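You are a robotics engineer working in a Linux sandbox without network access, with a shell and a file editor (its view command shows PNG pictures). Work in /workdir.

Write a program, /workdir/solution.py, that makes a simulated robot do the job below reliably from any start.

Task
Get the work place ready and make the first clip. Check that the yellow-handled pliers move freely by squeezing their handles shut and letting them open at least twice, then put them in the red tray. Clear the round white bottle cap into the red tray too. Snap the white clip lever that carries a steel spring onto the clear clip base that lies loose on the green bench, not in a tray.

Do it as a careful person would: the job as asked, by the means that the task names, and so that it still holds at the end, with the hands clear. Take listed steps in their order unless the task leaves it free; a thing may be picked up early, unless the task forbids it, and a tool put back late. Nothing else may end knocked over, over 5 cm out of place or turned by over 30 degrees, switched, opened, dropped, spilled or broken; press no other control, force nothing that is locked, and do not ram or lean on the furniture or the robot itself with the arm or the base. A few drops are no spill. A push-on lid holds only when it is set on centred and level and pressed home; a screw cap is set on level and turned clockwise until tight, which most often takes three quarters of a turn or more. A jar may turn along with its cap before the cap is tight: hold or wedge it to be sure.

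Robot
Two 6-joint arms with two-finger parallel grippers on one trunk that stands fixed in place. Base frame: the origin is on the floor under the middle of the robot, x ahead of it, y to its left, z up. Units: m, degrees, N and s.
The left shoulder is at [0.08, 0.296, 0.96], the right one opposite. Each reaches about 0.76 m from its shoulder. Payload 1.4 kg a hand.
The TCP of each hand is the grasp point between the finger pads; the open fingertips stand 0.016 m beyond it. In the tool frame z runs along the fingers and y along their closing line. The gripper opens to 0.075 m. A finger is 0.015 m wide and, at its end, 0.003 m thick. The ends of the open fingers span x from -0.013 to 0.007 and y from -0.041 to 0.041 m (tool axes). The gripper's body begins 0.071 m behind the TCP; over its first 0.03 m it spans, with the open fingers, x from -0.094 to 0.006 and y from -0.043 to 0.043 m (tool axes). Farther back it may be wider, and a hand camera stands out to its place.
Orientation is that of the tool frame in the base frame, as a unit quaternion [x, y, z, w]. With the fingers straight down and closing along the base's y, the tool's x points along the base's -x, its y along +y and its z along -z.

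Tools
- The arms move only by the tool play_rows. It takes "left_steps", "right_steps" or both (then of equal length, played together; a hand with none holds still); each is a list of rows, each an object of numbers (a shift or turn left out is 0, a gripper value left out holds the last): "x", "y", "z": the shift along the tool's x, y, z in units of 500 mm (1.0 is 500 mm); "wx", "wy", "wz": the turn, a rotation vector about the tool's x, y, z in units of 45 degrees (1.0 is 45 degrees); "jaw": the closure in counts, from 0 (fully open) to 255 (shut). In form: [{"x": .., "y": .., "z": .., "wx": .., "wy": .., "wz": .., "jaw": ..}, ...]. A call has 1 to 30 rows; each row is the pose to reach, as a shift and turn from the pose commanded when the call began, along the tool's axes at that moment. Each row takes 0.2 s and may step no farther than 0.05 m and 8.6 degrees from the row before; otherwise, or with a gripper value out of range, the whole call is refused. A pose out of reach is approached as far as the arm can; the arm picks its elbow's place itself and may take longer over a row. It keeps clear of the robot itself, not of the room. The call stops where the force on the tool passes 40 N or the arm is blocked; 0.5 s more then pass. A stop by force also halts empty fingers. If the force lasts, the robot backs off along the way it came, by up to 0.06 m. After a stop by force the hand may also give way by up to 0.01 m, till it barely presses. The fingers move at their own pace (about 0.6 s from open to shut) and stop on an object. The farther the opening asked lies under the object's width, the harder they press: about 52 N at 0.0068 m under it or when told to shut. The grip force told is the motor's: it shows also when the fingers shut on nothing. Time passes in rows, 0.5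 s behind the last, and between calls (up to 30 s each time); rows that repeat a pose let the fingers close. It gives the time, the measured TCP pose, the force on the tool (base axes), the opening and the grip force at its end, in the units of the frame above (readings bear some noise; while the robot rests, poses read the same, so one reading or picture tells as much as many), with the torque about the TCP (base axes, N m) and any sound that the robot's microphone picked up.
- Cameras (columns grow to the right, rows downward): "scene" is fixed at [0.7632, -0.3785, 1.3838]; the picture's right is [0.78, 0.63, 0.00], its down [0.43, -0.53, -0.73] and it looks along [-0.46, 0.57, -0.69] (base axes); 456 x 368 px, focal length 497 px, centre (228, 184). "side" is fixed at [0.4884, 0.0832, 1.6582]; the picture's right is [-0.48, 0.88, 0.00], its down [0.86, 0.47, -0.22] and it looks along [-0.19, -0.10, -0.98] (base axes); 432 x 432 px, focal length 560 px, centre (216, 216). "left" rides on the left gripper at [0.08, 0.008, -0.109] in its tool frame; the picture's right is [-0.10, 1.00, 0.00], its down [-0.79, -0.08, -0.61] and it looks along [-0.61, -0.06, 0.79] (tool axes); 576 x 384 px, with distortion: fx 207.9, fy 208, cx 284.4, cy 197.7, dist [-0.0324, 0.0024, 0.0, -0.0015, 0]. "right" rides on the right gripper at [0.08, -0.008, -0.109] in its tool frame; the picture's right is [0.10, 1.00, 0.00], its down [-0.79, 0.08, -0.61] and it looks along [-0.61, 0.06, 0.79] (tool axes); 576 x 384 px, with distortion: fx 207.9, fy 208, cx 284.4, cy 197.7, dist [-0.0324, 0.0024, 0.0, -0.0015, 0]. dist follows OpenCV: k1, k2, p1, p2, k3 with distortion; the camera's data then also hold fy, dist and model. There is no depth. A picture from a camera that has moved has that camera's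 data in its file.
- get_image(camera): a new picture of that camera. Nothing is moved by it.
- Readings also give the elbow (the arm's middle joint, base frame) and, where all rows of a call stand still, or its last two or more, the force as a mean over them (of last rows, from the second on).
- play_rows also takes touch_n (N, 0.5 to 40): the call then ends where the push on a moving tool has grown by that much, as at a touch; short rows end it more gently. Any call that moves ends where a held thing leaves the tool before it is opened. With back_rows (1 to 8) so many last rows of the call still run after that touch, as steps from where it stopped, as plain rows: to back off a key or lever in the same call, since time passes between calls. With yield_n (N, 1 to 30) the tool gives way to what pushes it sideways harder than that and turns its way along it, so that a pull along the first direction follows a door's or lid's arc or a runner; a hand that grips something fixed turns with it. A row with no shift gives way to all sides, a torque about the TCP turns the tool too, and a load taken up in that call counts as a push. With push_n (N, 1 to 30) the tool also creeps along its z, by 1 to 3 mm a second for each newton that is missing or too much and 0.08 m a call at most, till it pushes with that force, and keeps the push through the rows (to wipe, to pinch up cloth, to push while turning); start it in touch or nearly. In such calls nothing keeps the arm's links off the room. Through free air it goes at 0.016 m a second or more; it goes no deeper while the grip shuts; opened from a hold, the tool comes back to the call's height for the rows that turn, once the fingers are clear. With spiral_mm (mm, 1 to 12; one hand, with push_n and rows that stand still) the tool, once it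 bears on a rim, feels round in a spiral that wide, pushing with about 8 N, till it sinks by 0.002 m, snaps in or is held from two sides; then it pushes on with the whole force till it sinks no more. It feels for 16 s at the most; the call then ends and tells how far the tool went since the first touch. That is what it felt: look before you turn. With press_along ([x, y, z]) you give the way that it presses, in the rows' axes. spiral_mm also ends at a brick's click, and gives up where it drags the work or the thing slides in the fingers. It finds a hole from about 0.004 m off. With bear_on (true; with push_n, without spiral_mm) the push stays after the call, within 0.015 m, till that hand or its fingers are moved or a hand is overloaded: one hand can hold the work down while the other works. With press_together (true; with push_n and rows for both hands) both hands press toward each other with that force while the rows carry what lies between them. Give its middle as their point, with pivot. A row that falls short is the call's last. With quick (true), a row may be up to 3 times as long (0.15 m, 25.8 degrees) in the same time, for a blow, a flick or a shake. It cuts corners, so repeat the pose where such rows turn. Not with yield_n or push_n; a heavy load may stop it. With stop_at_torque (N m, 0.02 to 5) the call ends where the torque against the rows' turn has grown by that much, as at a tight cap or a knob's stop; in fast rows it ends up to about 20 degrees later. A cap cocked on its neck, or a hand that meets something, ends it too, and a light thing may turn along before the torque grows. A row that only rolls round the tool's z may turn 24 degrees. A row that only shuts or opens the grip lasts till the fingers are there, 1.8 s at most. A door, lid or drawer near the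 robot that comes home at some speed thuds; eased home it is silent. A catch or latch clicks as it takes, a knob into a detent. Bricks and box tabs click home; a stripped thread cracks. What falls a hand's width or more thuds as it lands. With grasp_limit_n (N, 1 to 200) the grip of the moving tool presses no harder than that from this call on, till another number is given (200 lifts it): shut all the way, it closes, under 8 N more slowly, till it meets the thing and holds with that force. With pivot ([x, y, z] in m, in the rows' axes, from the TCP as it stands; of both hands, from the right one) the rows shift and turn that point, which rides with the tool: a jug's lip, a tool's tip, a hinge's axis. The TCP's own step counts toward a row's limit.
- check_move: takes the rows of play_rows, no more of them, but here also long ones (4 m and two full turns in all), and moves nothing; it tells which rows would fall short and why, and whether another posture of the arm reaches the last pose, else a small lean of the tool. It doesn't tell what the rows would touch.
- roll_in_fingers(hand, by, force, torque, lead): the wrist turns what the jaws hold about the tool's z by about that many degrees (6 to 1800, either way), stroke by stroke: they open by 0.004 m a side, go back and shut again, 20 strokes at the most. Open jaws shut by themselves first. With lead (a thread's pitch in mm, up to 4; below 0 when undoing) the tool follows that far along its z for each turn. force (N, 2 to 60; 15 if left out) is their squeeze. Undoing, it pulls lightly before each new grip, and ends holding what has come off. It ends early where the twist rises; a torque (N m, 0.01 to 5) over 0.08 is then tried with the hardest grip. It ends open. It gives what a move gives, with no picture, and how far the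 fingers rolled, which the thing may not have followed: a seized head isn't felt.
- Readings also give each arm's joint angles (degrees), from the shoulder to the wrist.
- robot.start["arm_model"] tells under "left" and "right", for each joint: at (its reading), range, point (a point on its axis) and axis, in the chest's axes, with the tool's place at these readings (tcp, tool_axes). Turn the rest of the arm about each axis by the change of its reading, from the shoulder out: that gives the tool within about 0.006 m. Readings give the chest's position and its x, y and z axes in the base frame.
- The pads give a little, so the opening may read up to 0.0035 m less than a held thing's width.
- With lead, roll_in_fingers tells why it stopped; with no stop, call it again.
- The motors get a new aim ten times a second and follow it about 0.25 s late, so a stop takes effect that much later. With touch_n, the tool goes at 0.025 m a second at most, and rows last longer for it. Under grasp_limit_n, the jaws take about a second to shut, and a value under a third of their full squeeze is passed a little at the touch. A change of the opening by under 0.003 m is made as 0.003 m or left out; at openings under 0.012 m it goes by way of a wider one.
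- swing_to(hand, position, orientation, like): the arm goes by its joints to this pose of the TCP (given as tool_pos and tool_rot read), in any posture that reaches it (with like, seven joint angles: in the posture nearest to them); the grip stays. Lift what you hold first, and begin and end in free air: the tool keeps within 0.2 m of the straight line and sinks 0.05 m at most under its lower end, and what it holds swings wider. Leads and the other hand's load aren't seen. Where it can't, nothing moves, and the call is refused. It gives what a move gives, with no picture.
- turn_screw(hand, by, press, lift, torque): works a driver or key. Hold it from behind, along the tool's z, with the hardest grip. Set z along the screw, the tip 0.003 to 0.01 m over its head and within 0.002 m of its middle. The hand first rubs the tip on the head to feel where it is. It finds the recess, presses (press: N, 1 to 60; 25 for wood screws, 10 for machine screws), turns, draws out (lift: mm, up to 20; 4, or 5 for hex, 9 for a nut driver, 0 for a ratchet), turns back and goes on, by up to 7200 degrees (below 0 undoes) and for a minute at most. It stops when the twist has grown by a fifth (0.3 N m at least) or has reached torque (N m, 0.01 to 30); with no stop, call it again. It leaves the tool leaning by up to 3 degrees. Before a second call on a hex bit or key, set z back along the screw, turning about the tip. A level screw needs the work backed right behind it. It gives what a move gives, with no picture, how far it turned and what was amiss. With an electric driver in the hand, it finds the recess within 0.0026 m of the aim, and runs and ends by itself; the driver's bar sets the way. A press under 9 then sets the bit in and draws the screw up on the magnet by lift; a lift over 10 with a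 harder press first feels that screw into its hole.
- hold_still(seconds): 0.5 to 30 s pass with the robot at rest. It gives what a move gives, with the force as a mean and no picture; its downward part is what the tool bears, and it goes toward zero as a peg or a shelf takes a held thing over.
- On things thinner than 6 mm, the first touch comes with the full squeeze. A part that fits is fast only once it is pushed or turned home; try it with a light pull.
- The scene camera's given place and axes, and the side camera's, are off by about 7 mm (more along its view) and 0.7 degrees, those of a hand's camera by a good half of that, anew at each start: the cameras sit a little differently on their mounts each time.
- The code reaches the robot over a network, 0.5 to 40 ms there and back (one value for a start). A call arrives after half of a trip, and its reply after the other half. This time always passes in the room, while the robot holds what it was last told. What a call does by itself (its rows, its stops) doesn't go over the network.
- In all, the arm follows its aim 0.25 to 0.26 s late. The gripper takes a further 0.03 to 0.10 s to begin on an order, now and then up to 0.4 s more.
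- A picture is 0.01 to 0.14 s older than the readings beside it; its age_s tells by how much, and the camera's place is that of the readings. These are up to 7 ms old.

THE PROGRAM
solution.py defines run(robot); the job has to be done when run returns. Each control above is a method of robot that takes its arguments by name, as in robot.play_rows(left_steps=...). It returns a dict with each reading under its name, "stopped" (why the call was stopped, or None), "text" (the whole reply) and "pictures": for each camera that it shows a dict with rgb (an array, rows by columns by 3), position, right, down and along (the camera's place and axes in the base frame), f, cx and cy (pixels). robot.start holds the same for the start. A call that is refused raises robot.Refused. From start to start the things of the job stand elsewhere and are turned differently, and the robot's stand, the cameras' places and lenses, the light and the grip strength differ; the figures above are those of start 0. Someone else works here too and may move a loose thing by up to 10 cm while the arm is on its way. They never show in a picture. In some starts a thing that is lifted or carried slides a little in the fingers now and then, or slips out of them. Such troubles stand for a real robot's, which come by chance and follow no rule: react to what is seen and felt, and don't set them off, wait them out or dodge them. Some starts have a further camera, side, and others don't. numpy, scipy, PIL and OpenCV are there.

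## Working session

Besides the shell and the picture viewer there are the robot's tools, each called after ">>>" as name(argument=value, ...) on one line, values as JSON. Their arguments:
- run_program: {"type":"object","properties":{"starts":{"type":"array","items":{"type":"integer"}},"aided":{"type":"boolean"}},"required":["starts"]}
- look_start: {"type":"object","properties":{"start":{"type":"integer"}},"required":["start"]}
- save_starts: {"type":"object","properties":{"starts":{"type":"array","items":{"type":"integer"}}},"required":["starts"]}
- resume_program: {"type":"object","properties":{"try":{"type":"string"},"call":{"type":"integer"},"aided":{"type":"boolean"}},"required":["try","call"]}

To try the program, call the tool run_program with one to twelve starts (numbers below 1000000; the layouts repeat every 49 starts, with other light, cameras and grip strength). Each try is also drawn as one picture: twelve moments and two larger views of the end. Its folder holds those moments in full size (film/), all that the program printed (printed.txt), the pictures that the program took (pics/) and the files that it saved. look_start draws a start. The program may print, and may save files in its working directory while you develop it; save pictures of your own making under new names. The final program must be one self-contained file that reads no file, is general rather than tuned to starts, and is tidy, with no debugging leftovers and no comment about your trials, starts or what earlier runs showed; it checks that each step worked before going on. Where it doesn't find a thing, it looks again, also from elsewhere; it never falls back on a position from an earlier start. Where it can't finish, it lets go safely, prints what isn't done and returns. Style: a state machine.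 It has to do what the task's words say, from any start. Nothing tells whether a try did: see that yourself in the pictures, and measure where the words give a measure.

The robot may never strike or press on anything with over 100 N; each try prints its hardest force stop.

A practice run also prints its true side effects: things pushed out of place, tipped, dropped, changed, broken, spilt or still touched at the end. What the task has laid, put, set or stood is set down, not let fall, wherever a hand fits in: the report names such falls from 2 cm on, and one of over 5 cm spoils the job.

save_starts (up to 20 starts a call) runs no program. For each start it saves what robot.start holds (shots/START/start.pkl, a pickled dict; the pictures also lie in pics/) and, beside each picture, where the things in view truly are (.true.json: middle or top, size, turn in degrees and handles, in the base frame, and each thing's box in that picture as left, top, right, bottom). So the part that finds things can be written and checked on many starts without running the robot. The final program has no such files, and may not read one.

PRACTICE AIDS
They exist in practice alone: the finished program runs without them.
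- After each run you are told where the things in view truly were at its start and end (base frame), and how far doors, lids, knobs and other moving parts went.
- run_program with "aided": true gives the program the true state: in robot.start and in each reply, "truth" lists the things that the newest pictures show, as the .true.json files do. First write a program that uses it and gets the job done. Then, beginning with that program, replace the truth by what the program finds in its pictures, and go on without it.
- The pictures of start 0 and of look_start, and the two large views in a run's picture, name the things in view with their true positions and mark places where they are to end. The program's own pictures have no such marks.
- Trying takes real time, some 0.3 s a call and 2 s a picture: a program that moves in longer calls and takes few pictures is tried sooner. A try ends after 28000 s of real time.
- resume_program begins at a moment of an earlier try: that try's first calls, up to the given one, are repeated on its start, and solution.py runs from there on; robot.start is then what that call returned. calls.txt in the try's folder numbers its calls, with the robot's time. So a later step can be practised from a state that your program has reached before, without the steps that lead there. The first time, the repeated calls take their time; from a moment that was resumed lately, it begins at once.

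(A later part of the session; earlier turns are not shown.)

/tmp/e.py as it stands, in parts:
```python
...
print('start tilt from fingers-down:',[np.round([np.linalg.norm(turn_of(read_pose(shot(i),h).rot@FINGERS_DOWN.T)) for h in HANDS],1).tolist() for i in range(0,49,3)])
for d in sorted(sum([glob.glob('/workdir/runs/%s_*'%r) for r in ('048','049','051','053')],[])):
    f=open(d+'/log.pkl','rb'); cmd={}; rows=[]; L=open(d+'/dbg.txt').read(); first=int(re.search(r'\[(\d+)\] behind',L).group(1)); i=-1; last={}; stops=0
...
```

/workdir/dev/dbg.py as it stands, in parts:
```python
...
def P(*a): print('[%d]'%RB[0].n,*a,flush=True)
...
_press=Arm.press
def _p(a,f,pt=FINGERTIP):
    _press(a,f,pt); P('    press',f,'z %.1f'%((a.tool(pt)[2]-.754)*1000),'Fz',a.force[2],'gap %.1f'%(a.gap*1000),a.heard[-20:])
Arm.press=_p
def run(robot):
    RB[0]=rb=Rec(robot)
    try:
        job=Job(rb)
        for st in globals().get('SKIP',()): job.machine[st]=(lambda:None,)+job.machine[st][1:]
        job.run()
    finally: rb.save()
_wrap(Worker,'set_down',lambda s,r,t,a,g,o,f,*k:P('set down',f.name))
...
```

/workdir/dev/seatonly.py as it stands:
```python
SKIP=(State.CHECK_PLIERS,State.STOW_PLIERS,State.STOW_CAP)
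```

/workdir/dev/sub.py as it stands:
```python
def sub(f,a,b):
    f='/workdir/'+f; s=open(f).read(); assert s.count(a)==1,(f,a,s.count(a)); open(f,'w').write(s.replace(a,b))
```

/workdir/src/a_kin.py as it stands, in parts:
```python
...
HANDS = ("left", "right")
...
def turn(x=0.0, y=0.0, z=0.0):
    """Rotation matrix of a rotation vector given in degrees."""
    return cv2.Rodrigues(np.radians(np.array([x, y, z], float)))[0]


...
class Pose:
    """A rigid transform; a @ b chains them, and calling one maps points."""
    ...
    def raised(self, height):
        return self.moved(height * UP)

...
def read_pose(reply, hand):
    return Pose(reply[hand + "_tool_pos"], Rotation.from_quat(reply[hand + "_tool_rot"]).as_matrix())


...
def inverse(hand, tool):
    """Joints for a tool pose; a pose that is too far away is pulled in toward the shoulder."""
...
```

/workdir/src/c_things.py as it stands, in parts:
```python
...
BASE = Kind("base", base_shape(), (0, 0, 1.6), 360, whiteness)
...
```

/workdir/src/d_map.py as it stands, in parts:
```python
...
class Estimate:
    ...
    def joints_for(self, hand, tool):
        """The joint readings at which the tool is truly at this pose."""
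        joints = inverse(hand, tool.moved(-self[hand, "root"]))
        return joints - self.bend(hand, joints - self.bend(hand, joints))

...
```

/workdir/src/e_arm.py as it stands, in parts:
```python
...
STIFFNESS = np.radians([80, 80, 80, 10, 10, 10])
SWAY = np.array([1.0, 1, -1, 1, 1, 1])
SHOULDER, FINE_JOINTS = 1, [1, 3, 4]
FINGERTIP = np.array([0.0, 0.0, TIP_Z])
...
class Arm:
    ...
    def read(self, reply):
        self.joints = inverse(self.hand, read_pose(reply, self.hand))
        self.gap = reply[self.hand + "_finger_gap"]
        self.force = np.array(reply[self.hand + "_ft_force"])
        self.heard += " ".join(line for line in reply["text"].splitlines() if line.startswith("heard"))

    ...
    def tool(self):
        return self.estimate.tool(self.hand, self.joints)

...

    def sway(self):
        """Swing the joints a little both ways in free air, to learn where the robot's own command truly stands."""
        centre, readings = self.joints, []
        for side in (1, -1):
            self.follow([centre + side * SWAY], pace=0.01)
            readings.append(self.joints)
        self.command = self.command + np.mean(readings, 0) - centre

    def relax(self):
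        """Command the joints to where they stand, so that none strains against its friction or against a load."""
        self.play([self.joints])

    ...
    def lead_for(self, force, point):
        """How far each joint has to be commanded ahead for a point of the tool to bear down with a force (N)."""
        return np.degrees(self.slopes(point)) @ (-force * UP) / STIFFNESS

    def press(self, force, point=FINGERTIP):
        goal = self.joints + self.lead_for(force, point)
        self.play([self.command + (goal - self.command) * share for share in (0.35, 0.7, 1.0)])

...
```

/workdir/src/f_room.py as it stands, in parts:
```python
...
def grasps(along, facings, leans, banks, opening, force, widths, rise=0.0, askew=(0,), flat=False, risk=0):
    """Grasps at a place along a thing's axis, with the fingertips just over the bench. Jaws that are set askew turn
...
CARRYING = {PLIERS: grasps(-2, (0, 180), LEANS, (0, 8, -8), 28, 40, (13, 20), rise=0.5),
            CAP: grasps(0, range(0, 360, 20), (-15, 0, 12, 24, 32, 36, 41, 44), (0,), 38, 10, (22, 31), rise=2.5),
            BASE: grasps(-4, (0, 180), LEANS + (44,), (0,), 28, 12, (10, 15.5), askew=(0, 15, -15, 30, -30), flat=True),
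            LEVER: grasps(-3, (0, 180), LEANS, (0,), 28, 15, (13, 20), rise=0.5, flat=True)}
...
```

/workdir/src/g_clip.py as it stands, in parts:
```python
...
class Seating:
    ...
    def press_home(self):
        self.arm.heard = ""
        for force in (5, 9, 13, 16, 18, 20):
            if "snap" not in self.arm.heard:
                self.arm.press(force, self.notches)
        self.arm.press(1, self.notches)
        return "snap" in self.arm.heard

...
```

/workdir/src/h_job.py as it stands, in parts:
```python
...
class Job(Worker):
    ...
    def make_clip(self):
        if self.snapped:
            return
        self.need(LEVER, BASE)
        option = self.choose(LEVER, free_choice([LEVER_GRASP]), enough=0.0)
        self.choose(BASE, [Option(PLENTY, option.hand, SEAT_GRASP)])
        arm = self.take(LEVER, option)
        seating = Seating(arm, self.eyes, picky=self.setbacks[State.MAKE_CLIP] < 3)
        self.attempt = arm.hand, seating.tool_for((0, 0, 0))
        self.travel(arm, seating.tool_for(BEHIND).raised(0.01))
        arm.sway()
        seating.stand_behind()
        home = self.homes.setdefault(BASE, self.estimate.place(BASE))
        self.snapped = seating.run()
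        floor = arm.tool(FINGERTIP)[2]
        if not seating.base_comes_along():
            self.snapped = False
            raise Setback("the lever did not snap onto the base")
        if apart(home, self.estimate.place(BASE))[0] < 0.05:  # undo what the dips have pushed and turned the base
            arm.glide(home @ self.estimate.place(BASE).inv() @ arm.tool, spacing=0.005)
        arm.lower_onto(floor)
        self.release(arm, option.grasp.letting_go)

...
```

```bash
cd /workdir; for s in 1019 1021; do echo == $s; grep -E "sway|Setback|missed at|lined aim|IN|felt|took|choose|relay" runs/054_start$s/dbg.txt | cut -c1-120; done
```

```text
== 1019
[16] choose pliers right ease 11.3 face 180 lean 20 bank 0
[57] choose pliers right ease 9.8 face 180 lean 10 bank 0 goal [ 582. -203.] -4
[77] took pliers gap 16.2 held [-1.47  0.   18.92]
[99] relay 5.1s cap left ease 3.6 face 140 lean 24 bank 0 goal [525.  25.] 0
[99] choose cap right ease 3.2 face -160 lean 36 bank 0 goal [ 569. -232.] 60
Setback in putting the cap in the tray: no cap at the expected place
[108] relay 5.3s cap left ease 3.8 face 140 lean 12 bank 0 goal [475.   0.] 0
[108] choose cap right ease 4.0 face 160 lean 24 bank 0 goal [ 569. -231.] 80
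[140] took cap gap 28.1 held [ 2.21  0.   20.97]
[154] choose lever left ease 1.0 face 0 lean 23 bank 0
[154] relay 2.0s base left ease 10.9 face 180 lean -10 bank 0 goal [425.  50.] 60
[188] took base gap 13.7 held [-3.58  0.   15.27]
[200] choose base left ease 12.0 face 0 lean 10 bank 0
[224] took lever gap 14.0 held [ 7.42  0.   13.47]
[227]   sway offset [ 0.   -0.08  0.14  0.06  0.22 -0.05]
[238]   lined aim [-3.5  0. ] at [-4.09 -1.02  8.19]
[244]   felt at z 1.7
[255]   lined aim [-0.4  0. ] at [ 0.03 -0.56  6.15]
[259]   missed at [-1.5  -1.19] z 4.5 T [-1. -1.  3.] 1 4|3
[273]   lined aim [-0.4  0. ] at [-0.19 -1.07  6.16]
[277]   missed at [-0.82  0.18] z 3.4 T [-0. -1.  3.] 0 4|4
[299]   lined aim [-0.3  0. ] at [-0.38 -0.72  6.15]
[303]   missed at [-0.99 -0.63] z 3.8 T [-1. -1.  3.] 0 4|4
[318]   lined aim [-0.2  0. ] at [ 0.31 -0.16  5.59]
[323]   missed at [-0.71 -1.24] z 4.7 T [ 0. -2.  5.] 0 4|0
[337]   lined aim [-0.2  0. ] at [-0.01 -0.74  5.79]
[342]   missed at [-0.75 -0.13] z 4.4 T [ 1. -0.  5.] 0 4|0
[356]   lined aim [-0.1  0. ] at [ 0.42 -0.85  6.04]
[361]   missed at [-0.51 -0.94] z 4.1 T [ 1. -1.  5.] 0 4|0
[381]   lined aim [-0.1  0. ] at [-0.12 -0.07  5.74]
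[385]   missed at [-1.06 -0.46] z 4.4 T [ 0. -2.  5.] 0 4|0
== 1021
[16] choose pliers left ease 11.9 face 0 lean 10 bank 0
[47] choose pliers right ease 11.3 face 0 lean 20 bank 0 goal [ 453. -127.] -121
[63] took pliers gap 16.1 held [ 3.59  0.   18.31]
[78] choose cap right ease 10.8 face -160 lean 24 bank 0 goal [ 487. -131.] -60
[94] took cap gap 27.6 held [ 2.25  0.   21.76]
[108] choose lever left ease 2.6 face 0 lean 23 bank 0
[108] relay 1.9s base left ease 11.3 face 180 lean 20 bank 0 goal [425.  50.] 60
[135] took base gap 13.8 held [-0.08  0.   18.05]
[147] choose base left ease 12.0 face 0 lean 10 bank 0
[166] took lever gap 14.3 held [ 7.56  0.   13.46]
[169]   sway offset [ 0.03 -0.12  0.58 -0.42  0.07 -0.03]
[178]   lined aim [-3.5  0. ] at [-4.01 -0.6   6.13]
[182]   felt at z 3.8
[203]   lined aim [-0.4  0. ] at [-0.34  0.18  5.47]
[207]   missed at [-1.33  0.3 ] z 4.1 T [-1.  0.  3.] 3 3|1
[235]   lined aim [-0.3  0. ] at [-0.36 -0.57  6.3 ]
[239]   missed at [-0.46  0.56] z 3.0 T [0. 1. 4.] 2 3|1
[259]   lined aim [-0.3 -0.1] at [ 0.11 -1.07  5.87]
[264]   missed at [0.11 0.23] z 4.0 T [ 1. -0.  3.] 2 2|2
[286]   lined aim [-0.5 -0.1] at [-0.24 -0.5   5.54]
[291]   missed at [-1.01 -1.22] z 4.4 T [ 0. -2.  5.] 2 2|0
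[320]   lined aim [-0.5 -0.1] at [-1.14 -2.15  6.22]
[325]   missed at [-2.03 -0.63] z 4.5 T [-1. -1.  5.] 2 2|0
[339]   lined aim [-0.4 -0.1] at [-0.14 -0.43  5.57]
[343]   missed at [-0.37 -0.22] z 4.2 T [ 1. -0.  5.] 1 2|5
[376]   lined aim [-0.5 -0.1] at [-0.53  0.86  5.07]
[380]   missed at [-1.32 -1.41] z 3.9 T [-0. -2.  4.] 4 3|0
[404]   lined aim [-0.5 -0.1] at [-0.31 -0.1   5.31]
[408]   missed at [-0.42 -0.24] z 3.9 T [-0.  0.  5.] 0 3|8
```

```bash
cd /workdir && sed -i "s/('048','049','051','053')/('054',)/" /tmp/e.py && python /tmp/e.py 2>/dev/null | tail -2; cat > /tmp/g.py <<'E'
exec(open('/workdir/dev/load.py').read())
N=np.array([.0065,0,.014])
for d,rs in (('054_start1021',[range(167,171),range(292,326)]),):
    f=open('runs/'+d+'/log.pkl','rb'); cmd={}; i=-1
    while True:
        try: n,k,r=pickle.load(f)
        except Exception: break
        i+=1
        if n=='start':
            for h in HANDS: cmd[h]=read_pose(r,h)
        if n=='play_rows':
            h='left' if 'left_steps' in k else 'right'; row=k[h+'_steps'][-1]
            cmd[h]=cmd[h]@Pose(np.array([row['x'],row['y'],row['z']])*.5,turn(*(45*np.array([row['wx'],row['wy'],row['wz']]))))
            t=read_pose(r,h); q=inverse(h,t); c=inverse(h,cmd[h])
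            if any(i in x for x in rs): print(i,'q',q[:5],'c',c[:5],'q-c',(q-c)[:5],(t(N)*1000@turn(z=55)).round(1),r[h+'_ft_force'])
E
python /tmp/g.py
```

```text
54_start1019 off [-0.02 -0.26  0.24 -0.1   0.08 -0.17] half band [ 0.03  0.78 -0.01 -0.05  0.11  0.16] tilt0 [-0.8 -0.1 -0.2] dips 7 0
54_start1021 off [-0.07 -0.01 -0.    0.01 -0.05  0.1 ] half band [-0.02  0.75  0.04 -0.01  0.22  0.08] tilt0 [-0.7 -0.3 -0.2] dips 8 0
167 q [-40.7   46.44  81.13  46.53 -10.32] c [-40.83  46.68  80.65  46.72 -10.42] q-c [ 0.14 -0.25  0.48 -0.2   0.1 ] [ 250.9 -335.8  780. ] [1.3, -0.2, 0.8]
168 q [-39.57  47.23  80.71  47.04  -9.3 ] c [-39.45  48.19  79.68  47.81  -8.97] q-c [-0.12 -0.96  1.03 -0.77 -0.33] [ 263.4 -333.6  775.9] [-3.3, 2.0, 1.0]
169 q [-41.78  45.4   82.71  45.17 -11.2 ] c [-41.95  44.69  82.58  45.25 -11.67] q-c [ 0.17  0.71  0.14 -0.08  0.48] [ 239.6 -335.   781.4] [4.0, -3.4, -1.6]
170 q [-41.68  45.44  82.45  45.61 -11.13] c [-41.8   45.52  82.13  45.59 -11.27] q-c [ 0.12 -0.08  0.31  0.02  0.14] [ 240.6 -334.6  782.1] [2.6, -1.5, -1.8]
292 q [-37.96  47.83  82.32  45.83 -10.11] c [-37.94  47.13  82.52  45.58 -10.28] q-c [-0.03  0.7  -0.2   0.25  0.17] [ 274.5 -334.1  765. ] [1.8, -2.0, -1.3]
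293 q [-37.96  47.62  81.29  47.24 -10.18] c [-38.    46.68  81.02  47.36 -10.19] q-c [ 0.05  0.94  0.26 -0.13  0.01] [ 274.3 -335.2  770.6] [1.9, -2.1, -2.6]
294 q [-41.01  46.92  82.76  45.36 -10.42] c [-41.12  45.84  83.39  44.85 -10.82] q-c [ 0.12  1.08 -0.63  0.51  0.4 ] [ 249.  -332.8  770. ] [3.5, -2.4, -0.7]
296 q [-37.92  46.75  83.43  45.1  -10.55] c [-37.74  46.47  83.56  45.08 -10.59] q-c [-0.18  0.29 -0.13  0.03  0.04] [ 273.5 -333.7  768.6] [-0.6, -0.1, 0.1]
298 q [-37.88  46.89  83.92  44.7  -10.21] c [-37.74  47.61  83.57  44.89  -9.97] q-c [-0.14 -0.72  0.36 -0.19 -0.24] [ 274.9 -331.9  765.7] [-2.2, 2.5, 0.5]
300 q [-37.85  46.9   83.97  44.5  -10.15] c [-37.74  47.67  83.57  44.66  -9.79] q-c [-0.11 -0.77  0.41 -0.16 -0.36] [ 275.3 -332.5  765.5] [-2.6, 1.5, 0.7]
302 q [-37.81  47.06  83.85  44.61 -10.2 ] c [-37.74  47.67  83.57  44.52  -9.63] q-c [-0.07 -0.61  0.28  0.09 -0.57] [ 275.5 -332.2  764.7] [-1.5, -0.1, -0.3]
304 q [-37.86  47.18  83.66  44.53  -9.89] c [-37.74  47.67  83.57  44.4   -9.57] q-c [-0.12 -0.49  0.09  0.13 -0.32] [ 276.  -333.4  764.7] [-3.8, 2.2, 0.0]
306 q [-37.78  47.12  83.85  44.67 -10.16] c [-37.74  47.67  83.57  45.16 -10.27] q-c [-0.04 -0.55  0.28 -0.5   0.11] [ 275.9 -331.8  764.3] [-1.2, 0.3, 0.9]
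308 q [-37.79  47.06  83.78  44.79 -10.16] c [-37.74  46.74  83.56  44.8  -10.48] q-c [-0.05  0.32  0.22 -0.01  0.32] [ 275.8 -331.9  765. ] [-0.6, -0.3, -0.1]
310 q [-37.76  46.99  83.86  44.57 -10.25] c [-37.74  46.74  83.56  44.57 -10.64] q-c [-0.02  0.25  0.3  -0.    0.39] [ 275.7 -332.6  765.2] [1.8, -1.1, -0.9]
312 q [-37.89  47.06  83.76  44.54 -10.4 ] c [-37.74  46.74  83.56  44.39 -10.85] q-c [-0.15  0.32  0.2   0.15  0.45] [ 274.2 -333.2  765.1] [2.6, -2.1, -0.7]
314 q [-37.88  46.95  83.92  44.43 -10.3 ] c [-37.74  46.74  83.56  44.28 -10.85] q-c [-0.14  0.21  0.36  0.15  0.55] [ 274.6 -332.9  765.3] [0.4, -0.3, -1.3]
316 q [-37.89  46.96  83.9   44.44 -10.3 ] c [-37.74  46.74  83.56  44.16 -10.9 ] q-c [-0.15  0.22  0.34  0.28  0.6 ] [ 274.5 -333.   765.3] [1.0, -0.1, -1.4]
318 q [-37.81  46.96  83.85  44.49 -10.56] c [-37.74  46.74  83.56  44.05 -10.95] q-c [-0.07  0.22  0.29  0.44  0.39] [ 274.3 -333.1  765.4] [0.7, -1.4, -1.2]
320 q [-37.96  47.07  83.67  44.18 -10.33] c [-37.74  46.74  83.56  43.93 -10.35] q-c [-0.22  0.33  0.11  0.25  0.03] [ 273.8 -335.2  765.5] [4.4, -4.0, -2.0]
321 q [-38.06  47.02  83.79  44.41 -10.43] c [-38.    47.18  83.12  44.6  -10.4 ] q-c [-0.06 -0.16  0.67 -0.19 -0.03] [ 272.7 -333.5  765.3] [0.2, 0.6, -0.8]
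322 q [-38.    47.13  83.83  44.2  -10.59] c [-38.    48.42  83.12  44.6  -10.4 ] q-c [ 0.   -1.28  0.7  -0.4  -0.19] [ 272.6 -333.8  764.3] [0.7, -0.5, 2.0]
323 q [-38.07  47.31  83.55  44.62 -10.45] c [-38.    48.53  83.12  44.6  -10.4 ] q-c [-0.07 -1.22  0.43  0.02 -0.04] [ 272.6 -333.2  764. ] [-3.5, 2.1, 2.4]
324 q [-37.91  47.43  83.42  44.69 -10.56] c [-38.    49.12  83.13  44.6  -10.4 ] q-c [ 0.1  -1.69  0.29  0.1  -0.16] [ 273.5 -333.3  763.6] [-2.9, 1.9, 3.1]
```

```bash
cd /workdir && cat > /tmp/ed.py <<'E'
exec(open('/workdir/dev/sub.py').read())
s=open('/workdir/src/e_arm.py').read(); a=s.index('    def sway('); b=s.index('    def relax(')
open('/workdir/src/e_arm.py','w').write(s[:a]+s[b:])
sub('src/e_arm.py','SWAY = np.array([1.0, 1, -1, 1, 1, 1])\n','')
sub('src/h_job.py','        arm.sway()\n','')
sub('src/f_room.py','risk=8)','risk=9.5)')
sub('src/e_arm.py','''    def press(self, force, point=FINGERTIP):
        goal = self.joints + self.lead_for(force, point)
''','''    def press(self, force, point, start):
        """Bear down with a point of the tool, keeping the turn and the plumb line of the pose `start`."""
        sunk = start.raised(self.tool(point)[2] - start(point)[2])
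        goal = self.estimate.joints_for(self.hand, sunk) + self.lead_for(force, point)
''')
sub('src/g_clip.py','''        self.arm.heard = ""
''','''        self.arm.heard, start = "", self.arm.tool
''')
sub('src/g_clip.py','self.arm.press(force, self.notches)','self.arm.press(force, self.notches, start)')
sub('src/g_clip.py','self.arm.press(1, self.notches)','self.arm.press(1, self.notches, start)')
sub('dev/dbg.py','''def _p(a,f,pt=FINGERTIP):
    _press(a,f,pt); P('    press',f,''','''def _p(a,f,pt,st):
    _press(a,f,pt,st); P('    press',f,a.force,''')
sub('dev/quiet.py','''    finally:''','''    except RuntimeError: print('Not finished: wall limit')
    finally:''')
E
python /tmp/ed.py; cat > dev/ends.py <<'E'
WALL=850
CARRYING[BASE]=grasps(0, (90, 270), (-28,-20,30), (0,), 44, 8, (27, 33), askew=(0, 10, -10), flat=True)
E
sh dev/mk.sh dev/dbg.py dev/ends.py dev/quiet.py dev/seatonly.py && python -c "import solution"; awk 'length > 120 {print FILENAME": "FNR": "length}' src/*.py; diff -r old/src10 src
```

```text
diff -r old/src10/e_arm.py src/e_arm.py
126,127c126,129
<     def press(self, force, point=FINGERTIP):
<         goal = self.joints + self.lead_for(force, point)
---
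>     def press(self, force, point, start):
>         """Bear down with a point of the tool, keeping the turn and the plumb line of the pose `start`."""
>         sunk = start.raised(self.tool(point)[2] - start(point)[2])
>         goal = self.estimate.joints_for(self.hand, sunk) + self.lead_for(force, point)
diff -r old/src10/f_room.py src/f_room.py
111c111
< def grasps(along, facings, leans, banks, opening, force, widths, rise=0.0, askew=(0,), flat=False):
---
> def grasps(along, facings, leans, banks, opening, force, widths, rise=0.0, askew=(0,), flat=False, risk=0):
119c119
<                            twist=place @ Pose(rot=turn(z=skew)) @ place.inv(), cost=cost))
---
>                            twist=place @ Pose(rot=turn(z=skew)) @ place.inv(), cost=cost + risk))
127a128,129
> # Beside a wall, the hand may only fit with its fingers at the base's two ends.
> CARRYING[BASE] += grasps(0, (90, 270), LEANS, (0,), 44, 8, (27, 33), askew=(0, 10, -10), flat=True, risk=9.5)
diff -r old/src10/g_clip.py src/g_clip.py
173,174c173,174
<         self.arm.heard = ""
<         for force in (5, 9, 13, 16, 19, 22, 26):
---
>         self.arm.heard, start = "", self.arm.tool
>         for force in (5, 9, 13, 16, 18, 20):
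176,177c176,177
<                 self.arm.press(force, self.notches)
<         self.arm.press(1, self.notches)
---
>                 self.arm.press(force, self.notches, start)
>         self.arm.press(1, self.notches, start)
diff -r old/src10/h_job.py src/h_job.py
181a182
>             self.estimate.forget(kind)
```

>>> run_program(starts=[1017,1018,1020,1028,1026], aided=true)

```text
start 1017: the program ran to its end; ended at 213 s after 191 calls; force stops 0; side effects: none; picture: runs/055_start1017/film.png
truly, at the start (base frame, m): pliers handle middle [0.402, -0.03, 0.755], turned to -0.0 degrees (shut 0.0, open 18.0); long-nose pliers middle [0.414, -0.053, 0.755], turned 41.0 degrees; reject tray top [0.532, -0.178, 0.754], turned 178.0 degrees; white bottle cap middle [0.636, -0.059, 0.755], turned 37.0 degrees; clear clip base middle [0.464, 0.027, 0.753], turned 139.0 degrees; sprung white clip lever middle [0.486, 0.09, 0.754], turned -135.0 degrees; red reject tray middle [0.532, -0.178, 0.764], turned 178.0 degrees; press lever middle [0.347, 0.461, 0.911], turned to -0.0 degrees (shut 0.0, open 42.0); spring press middle [0.352, 0.465, 0.789], turned 135.0 degrees; small blue basket middle [0.619, 0.301, 0.801], turned 151.0 degrees
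truly, at the end (base frame, m): pliers handle middle [0.402, -0.03, 0.755], turned to -0.0 degrees (shut 0.0, open 18.0); long-nose pliers middle [0.414, -0.053, 0.755], turned 41.0 degrees; reject tray top [0.532, -0.178, 0.754], turned 178.0 degrees; white bottle cap middle [0.636, -0.059, 0.755], turned 37.0 degrees; clear clip base middle [0.426, 0.073, 0.753], turned 119.0 degrees; press lever middle [0.347, 0.461, 0.911], turned to -0.0 degrees (shut 0.0, open 42.0); spring press middle [0.352, 0.465, 0.789], turned 135.0 degrees; small blue basket middle [0.619, 0.301, 0.801], turned 151.0 degrees; red reject tray middle [0.532, -0.178, 0.764], turned 178.0 degrees; sprung white clip lever middle [0.428, 0.07, 0.754], turned 120.0 degrees
truly, parts that move: pliers handle turns from 0 (shut) to 18 (open) degrees: -0 at the start, -0 to -0 on the way, -0 at the end; press lever turns from 0 (shut) to 42 (open) degrees: -0 at the start, -0 to -0 on the way, -0 at the end; clip thumb lever turns from 0 (shut) to 8 (open) degrees: -0 at the start, -0 to -0 on the way, -0 at the end; clip thumb lever turns from 0 (shut) to 8 (open) degrees: -0 at the start, -0 to -0 on the way, -0 at the end; clip thumb lever turns from 0 (shut) to 8 (open) degrees: -0 at the start, -0 to -0 on the way, -0 at the end; clip thumb lever turns from 0 (shut) to 8 (open) degrees: -0 at the start, -0 to -0 on the way, -0 at the end; clip thumb lever turns from 0 (shut) to 8 (open) degrees: -0 at the start, -0 to -0 on the way, -0 at the end
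Setback in snapping the lever onto the base: the fingers missed the base
The job is done.

start 1018: the program ran to its end; ended at 187 s after 153 calls; force stops 0; side effects: none; picture: runs/055_start1018/film.png
truly, at the start (base frame, m): pliers handle middle [0.313, 0.039, 0.755], turned to -0.0 degrees (shut 0.0, open 18.0); long-nose pliers middle [0.294, 0.021, 0.755], turned -32.0 degrees; reject tray top [0.466, -0.11, 0.754], turned 104.0 degrees; white bottle cap middle [0.416, 0.03, 0.755], turned 31.0 degrees; clear clip base middle [0.509, 0.022, 0.753], turned 89.0 degrees; sprung white clip lever middle [0.416, 0.161, 0.754], turned -135.0 degrees; red reject tray middle [0.466, -0.11, 0.764], turned 104.0 degrees; small blue basket middle [0.548, 0.371, 0.801], turned 151.0 degrees; clip thumb lever middle [0.601, 0.073, 0.758], turned to -0.0 degrees (shut 0.0, open 8.0); clip thumb lever middle [0.635, 0.039, 0.758], turned to -0.0 degrees (shut 0.0, open 8.0); clip thumb lever middle [0.638, 0.107, 0.758], turned to -0.0 degrees (shut 0.0, open 8.0); clip thumb lever middle [0.666, 0.009, 0.758], turned to -0.0 degrees (shut 0.0, open 8.0); yellow parts tray middle [0.653, 0.059, 0.759], turned 135.0 degrees; spring press middle [0.281, 0.536, 0.789], turned 135.0 degrees; clip thumb lever middle [0.67, 0.075, 0.758], turned to -0.0 degrees (shut 0.0, open 8.0)
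truly, at the end (base frame, m): pliers handle middle [0.313, 0.039, 0.755], turned to -0.0 degrees (shut 0.0, open 18.0); long-nose pliers middle [0.294, 0.021, 0.755], turned -32.0 degrees; reject tray top [0.466, -0.11, 0.754], turned 104.0 degrees; white bottle cap middle [0.416, 0.03, 0.755], turned 31.0 degrees; clear clip base middle [0.45, 0.102, 0.753], turned 119.0 degrees; small blue basket middle [0.548, 0.371, 0.801], turned 151.0 degrees; spring press middle [0.281, 0.536, 0.789], turned 135.0 degrees; sprung white clip lever middle [0.451, 0.1, 0.754], turned 120.0 degrees; red reject tray middle [0.466, -0.11, 0.764], turned 104.0 degrees; steel clip spring middle [0.454, 0.095, 0.754], turned 120.0 degrees
truly, parts that move: pliers handle turns from 0 (shut) to 18 (open) degrees: -0 at the start, -0 to -0 on the way, -0 at the end; clip thumb lever turns from 0 (shut) to 8 (open) degrees: -0 at the start, -0 to -0 on the way, -0 at the end; clip thumb lever turns from 0 (shut) to 8 (open) degrees: -0 at the start, -0 to -0 on the way, -0 at the end; clip thumb lever turns from 0 (shut) to 8 (open) degrees: -0 at the start, -0 to -0 on the way, -0 at the end; clip thumb lever turns from 0 (shut) to 8 (open) degrees: -0 at the start, -0 to -0 on the way, -0 at the end; clip thumb lever turns from 0 (shut) to 8 (open) degrees: -0 at the start, -0 to -0 on the way, -0 at the end; clip thumb lever turns from 0 (shut) to 8 (open) degrees: -0 at the start, -0 to -0 on the way, -0 at the end; press lever turns from 0 (shut) to 42 (open) degrees: -0 at the start, -0 to -0 on the way, -0 at the end
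Setback in snapping the lever onto the base: the fingers missed the base
The job is done.

start 1020: the program ran to its end; ended at 193 s after 198 calls; force stops 0; side effects: none; picture: runs/055_start1020/film.png
truly, at the start (base frame, m): pliers handle middle [0.409, -0.125, 0.755], turned to -0.0 degrees (shut 0.0, open 18.0); long-nose pliers middle [0.402, -0.1, 0.755], turned -149.0 degrees; reject tray top [0.593, -0.204, 0.754], turned -118.0 degrees; white bottle cap middle [0.442, -0.177, 0.755], turned -32.0 degrees; clear clip base middle [0.473, -0.033, 0.753], turned 31.0 degrees; sprung white clip lever middle [0.451, 0.055, 0.754], turned -135.0 degrees; red reject tray middle [0.593, -0.204, 0.764], turned -118.0 degrees; press lever middle [0.312, 0.425, 0.911], turned to -0.0 degrees (shut 0.0, open 42.0); small blue basket middle [0.583, 0.265, 0.801], turned 151.0 degrees; spring press middle [0.316, 0.43, 0.789], turned 135.0 degrees; clip thumb lever middle [0.637, -0.033, 0.758], turned to -0.0 degrees (shut 0.0, open 8.0); finished spring clip middle [0.634, -0.034, 0.757], turned -159.0 degrees
truly, at the end (base frame, m): pliers handle middle [0.409, -0.125, 0.755], turned to -0.0 degrees (shut 0.0, open 18.0); long-nose pliers middle [0.402, -0.1, 0.755], turned -149.0 degrees; reject tray top [0.593, -0.204, 0.754], turned -118.0 degrees; white bottle cap middle [0.442, -0.177, 0.755], turned -32.0 degrees; clear clip base middle [0.394, 0.024, 0.753], turned 60.0 degrees; press lever middle [0.312, 0.425, 0.911], turned to -0.0 degrees (shut 0.0, open 42.0); spring press middle [0.316, 0.43, 0.789], turned 135.0 degrees; small blue basket middle [0.583, 0.265, 0.801], turned 151.0 degrees
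truly, parts that move: pliers handle turns from 0 (shut) to 18 (open) degrees: -0 at the start, -0 to -0 on the way, -0 at the end; press lever turns from 0 (shut) to 42 (open) degrees: -0 at the start, -0 to -0 on the way, -0 at the end; clip thumb lever turns from 0 (shut) to 8 (open) degrees: -0 at the start, -0 to -0 on the way, -0 at the end; clip thumb lever turns from 0 (shut) to 8 (open) degrees: -0 at the start, -0 to -0 on the way, -0 at the end; clip thumb lever turns from 0 (shut) to 8 (open) degrees: -0 at the start, -0 to -0 on the way, -0 at the end; clip thumb lever turns from 0 (shut) to 8 (open) degrees: -0 at the start, -0 to -0 on the way, -0 at the end; clip thumb lever turns from 0 (shut) to 8 (open) degrees: -0 at the start, -0 to -0 on the way, -0 at the end; clip thumb lever turns from 0 (shut) to 8 (open) degrees: -0 at the start, -0 to -0 on the way, -0 at the end
The job is done.

start 1028: the program ran to its end; ended at 238 s after 174 calls; force stops 0; side effects: lever tipped; picture: runs/055_start1028/film.png
truly, at the start (base frame, m): pliers handle middle [0.366, -0.042, 0.755], turned to -0.0 degrees (shut 0.0, open 18.0); long-nose pliers middle [0.356, -0.018, 0.755], turned -144.0 degrees; reject tray top [0.508, -0.218, 0.754], turned 122.0 degrees; white bottle cap middle [0.56, -0.103, 0.755], turned -138.0 degrees; clear clip base middle [0.504, -0.005, 0.753], turned 34.0 degrees; red reject tray middle [0.508, -0.218, 0.764], turned 122.0 degrees; sprung white clip lever middle [0.416, 0.09, 0.754], turned -135.0 degrees; clip thumb lever middle [0.601, 0.003, 0.758], turned to -0.0 degrees (shut 0.0, open 8.0); finished spring clip middle [0.599, 0.001, 0.757], turned -159.0 degrees; clip thumb lever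 middle [0.635, -0.031, 0.758], turned to -0.0 degrees (shut 0.0, open 8.0); clip thumb lever middle [0.666, -0.062, 0.758], turned to -0.0 degrees (shut 0.0, open 8.0); finished spring clip middle [0.665, -0.064, 0.757], turned -99.0 degrees; press lever middle [0.277, 0.461, 0.911], turned to -0.0 degrees (shut 0.0, open 42.0); yellow parts tray middle [0.653, -0.012, 0.759], turned 135.0 degrees; clip thumb lever middle [0.638, 0.036, 0.758], turned to -0.0 degrees (shut 0.0, open 8.0); small blue basket middle [0.548, 0.301, 0.801], turned 151.0 degrees
truly, at the end (base frame, m): pliers handle middle [0.366, -0.042, 0.755], turned to -0.0 degrees (shut 0.0, open 18.0); long-nose pliers middle [0.356, -0.018, 0.755], turned -144.0 degrees; reject tray top [0.508, -0.218, 0.754], turned 122.0 degrees; white bottle cap middle [0.56, -0.103, 0.755], turned -138.0 degrees; clear clip base middle [0.372, 0.049, 0.753], turned 60.0 degrees; sprung white clip lever middle [0.384, 0.108, 0.752], turned -174.0 degrees; finished spring clip middle [0.599, 0.001, 0.757], turned -159.0 degrees; clip thumb lever middle [0.601, 0.003, 0.758], turned to -0.0 degrees (shut 0.0, open 8.0); small blue basket middle [0.548, 0.301, 0.801], turned 151.0 degrees; clip thumb lever middle [0.638, 0.036, 0.758], turned to -0.0 degrees (shut 0.0, open 8.0); clip thumb lever middle [0.635, -0.031, 0.758], turned to -0.0 degrees (shut 0.0, open 8.0); yellow parts tray middle [0.653, -0.012, 0.759], turned 135.0 degrees; clip thumb lever middle [0.67, 0.004, 0.758], turned to -0.0 degrees (shut 0.0, open 8.0); clip thumb lever middle [0.666, -0.062, 0.758], turned to -0.0 degrees (shut 0.0, open 8.0); finished spring clip middle [0.665, -0.064, 0.757], turned -99.0 degrees; clip thumb lever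 middle [0.7, -0.025, 0.758], turned to -0.0 degrees (shut 0.0, open 8.0)
truly, parts that move: pliers handle turns from 0 (shut) to 18 (open) degrees: -0 at the start, -0 to -0 on the way, -0 at the end; clip thumb lever turns from 0 (shut) to 8 (open) degrees: -0 at the start, -0 to -0 on the way, -0 at the end; clip thumb lever turns from 0 (shut) to 8 (open) degrees: -0 at the start, -0 to -0 on the way, -0 at the end; clip thumb lever turns from 0 (shut) to 8 (open) degrees: -0 at the start, -0 to -0 on the way, -0 at the end; press lever turns from 0 (shut) to 42 (open) degrees: -0 at the start, -0 to -0 on the way, -0 at the end; clip thumb lever turns from 0 (shut) to 8 (open) degrees: -0 at the start, -0 to -0 on the way, -0 at the end; clip thumb lever turns from 0 (shut) to 8 (open) degrees: -0 at the start, -0 to -0 on the way, -0 at the end; clip thumb lever turns from 0 (shut) to 8 (open) degrees: -0 at the start, -0 to -0 on the way, -0 at the end
Setback in snapping the lever onto the base: no base at the expected place
Setback in snapping the lever onto the base: left arm: the base slipped out of the fingers
Setback in snapping the lever onto the base: right arm: the base slipped out of the fingers
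Setback in snapping the lever onto the base: left arm: the lever slipped out of the fingers
Not finished: wall limit

start 1026: the program ran to its end; ended at 157 s after 149 calls; force stops 0; side effects: none; picture: runs/055_start1026/film.png
truly, at the start (base frame, m): pliers handle middle [0.402, -0.031, 0.755], turned to -0.0 degrees (shut 0.0, open 18.0); long-nose pliers middle [0.381, -0.016, 0.755], turned -112.0 degrees; reject tray top [0.476, -0.165, 0.754], turned 61.0 degrees; white bottle cap middle [0.63, -0.071, 0.755], turned -98.0 degrees; clear clip base middle [0.39, 0.135, 0.753], turned -151.0 degrees; sprung white clip lever middle [0.451, 0.126, 0.754], turned -135.0 degrees; red reject tray middle [0.476, -0.165, 0.764], turned 61.0 degrees; press lever middle [0.312, 0.496, 0.911], turned to -0.0 degrees (shut 0.0, open 42.0); small blue basket middle [0.583, 0.336, 0.801], turned 151.0 degrees; clip thumb lever middle [0.637, 0.038, 0.758], turned to -0.0 degrees (shut 0.0, open 8.0); clip thumb lever middle [0.673, 0.072, 0.758], turned to -0.0 degrees (shut 0.0, open 8.0); clip thumb lever middle [0.671, 0.004, 0.758], turned to -0.0 degrees (shut 0.0, open 8.0); spring press middle [0.316, 0.5, 0.789], turned 135.0 degrees; yellow parts tray middle [0.688, 0.023, 0.759], turned 135.0 degrees; clip thumb lever middle [0.705, 0.04, 0.758], turned to -0.0 degrees (shut 0.0, open 8.0)
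truly, at the end (base frame, m): pliers handle middle [0.402, -0.031, 0.755], turned to -0.0 degrees (shut 0.0, open 18.0); long-nose pliers middle [0.381, -0.016, 0.755], turned -112.0 degrees; reject tray top [0.476, -0.165, 0.754], turned 61.0 degrees; white bottle cap middle [0.63, -0.071, 0.755], turned -98.0 degrees; clear clip base middle [0.381, 0.129, 0.753], turned 151.0 degrees; press lever middle [0.312, 0.496, 0.911], turned to -0.0 degrees (shut 0.0, open 42.0); small blue basket middle [0.583, 0.336, 0.801], turned 151.0 degrees; spring press middle [0.316, 0.5, 0.789], turned 135.0 degrees; red reject tray middle [0.476, -0.165, 0.764], turned 61.0 degrees; sprung white clip lever middle [0.384, 0.128, 0.754], turned 151.0 degrees; steel clip spring middle [0.388, 0.125, 0.754], turned 151.0 degrees
truly, parts that move: pliers handle turns from 0 (shut) to 18 (open) degrees: -0 at the start, -0 to -0 on the way, -0 at the end; press lever turns from 0 (shut) to 42 (open) degrees: -0 at the start, -0 to -0 on the way, -0 at the end; clip thumb lever turns from 0 (shut) to 8 (open) degrees: -0 at the start, -0 to -0 on the way, -0 at the end; clip thumb lever turns from 0 (shut) to 8 (open) degrees: -0 at the start, -0 to -0 on the way, -0 at the end; clip thumb lever turns from 0 (shut) to 8 (open) degrees: -0 at the start, -0 to -0 on the way, -0 at the end; clip thumb lever turns from 0 (shut) to 8 (open) degrees: -0 at the start, -0 to -0 on the way, -0 at the end; clip thumb lever turns from 0 (shut) to 8 (open) degrees: -0 at the start, -0 to -0 on the way, -0 at the end; clip thumb lever turns from 0 (shut) to 8 (open) degrees: -0 at the start, -0 to -0 on the way, -0 at the end
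The job is done.
```

```bash
cd /workdir && cat src/[a-z]_*.py > solution.py && python -c "import solution" && wc -l solution.py && ls && diff -r old/src10 src | head -150
```

```text
1701 solution.py
dev
old
pics
runs
shots
solution.py
src
start0
diff -r old/src10/e_arm.py src/e_arm.py
126,127c126,129
<     def press(self, force, point=FINGERTIP):
<         goal = self.joints + self.lead_for(force, point)
---
>     def press(self, force, point, start):
>         """Bear down with a point of the tool, keeping the turn and the plumb line of the pose `start`."""
>         sunk = start.raised(self.tool(point)[2] - start(point)[2])
>         goal = self.estimate.joints_for(self.hand, sunk) + self.lead_for(force, point)
diff -r old/src10/f_room.py src/f_room.py
111c111
< def grasps(along, facings, leans, banks, opening, force, widths, rise=0.0, askew=(0,), flat=False):
---
> def grasps(along, facings, leans, banks, opening, force, widths, rise=0.0, askew=(0,), flat=False, risk=0):
119c119
<                            twist=place @ Pose(rot=turn(z=skew)) @ place.inv(), cost=cost))
---
>                            twist=place @ Pose(rot=turn(z=skew)) @ place.inv(), cost=cost + risk))
127a128,129
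> # Beside a wall, the hand may only fit with its fingers at the base's two ends.
> CARRYING[BASE] += grasps(0, (90, 270), LEANS, (0,), 44, 8, (27, 33), askew=(0, 10, -10), flat=True, risk=9.5)
diff -r old/src10/g_clip.py src/g_clip.py
173,174c173,174
<         self.arm.heard = ""
<         for force in (5, 9, 13, 16, 19, 22, 26):
---
>         self.arm.heard, start = "", self.arm.tool
>         for force in (5, 9, 13, 16, 18, 20):
176,177c176,177
<                 self.arm.press(force, self.notches)
<         self.arm.press(1, self.notches)
---
>                 self.arm.press(force, self.notches, start)
>         self.arm.press(1, self.notches, start)
diff -r old/src10/h_job.py src/h_job.py
181a182
>             self.estimate.forget(kind)
```

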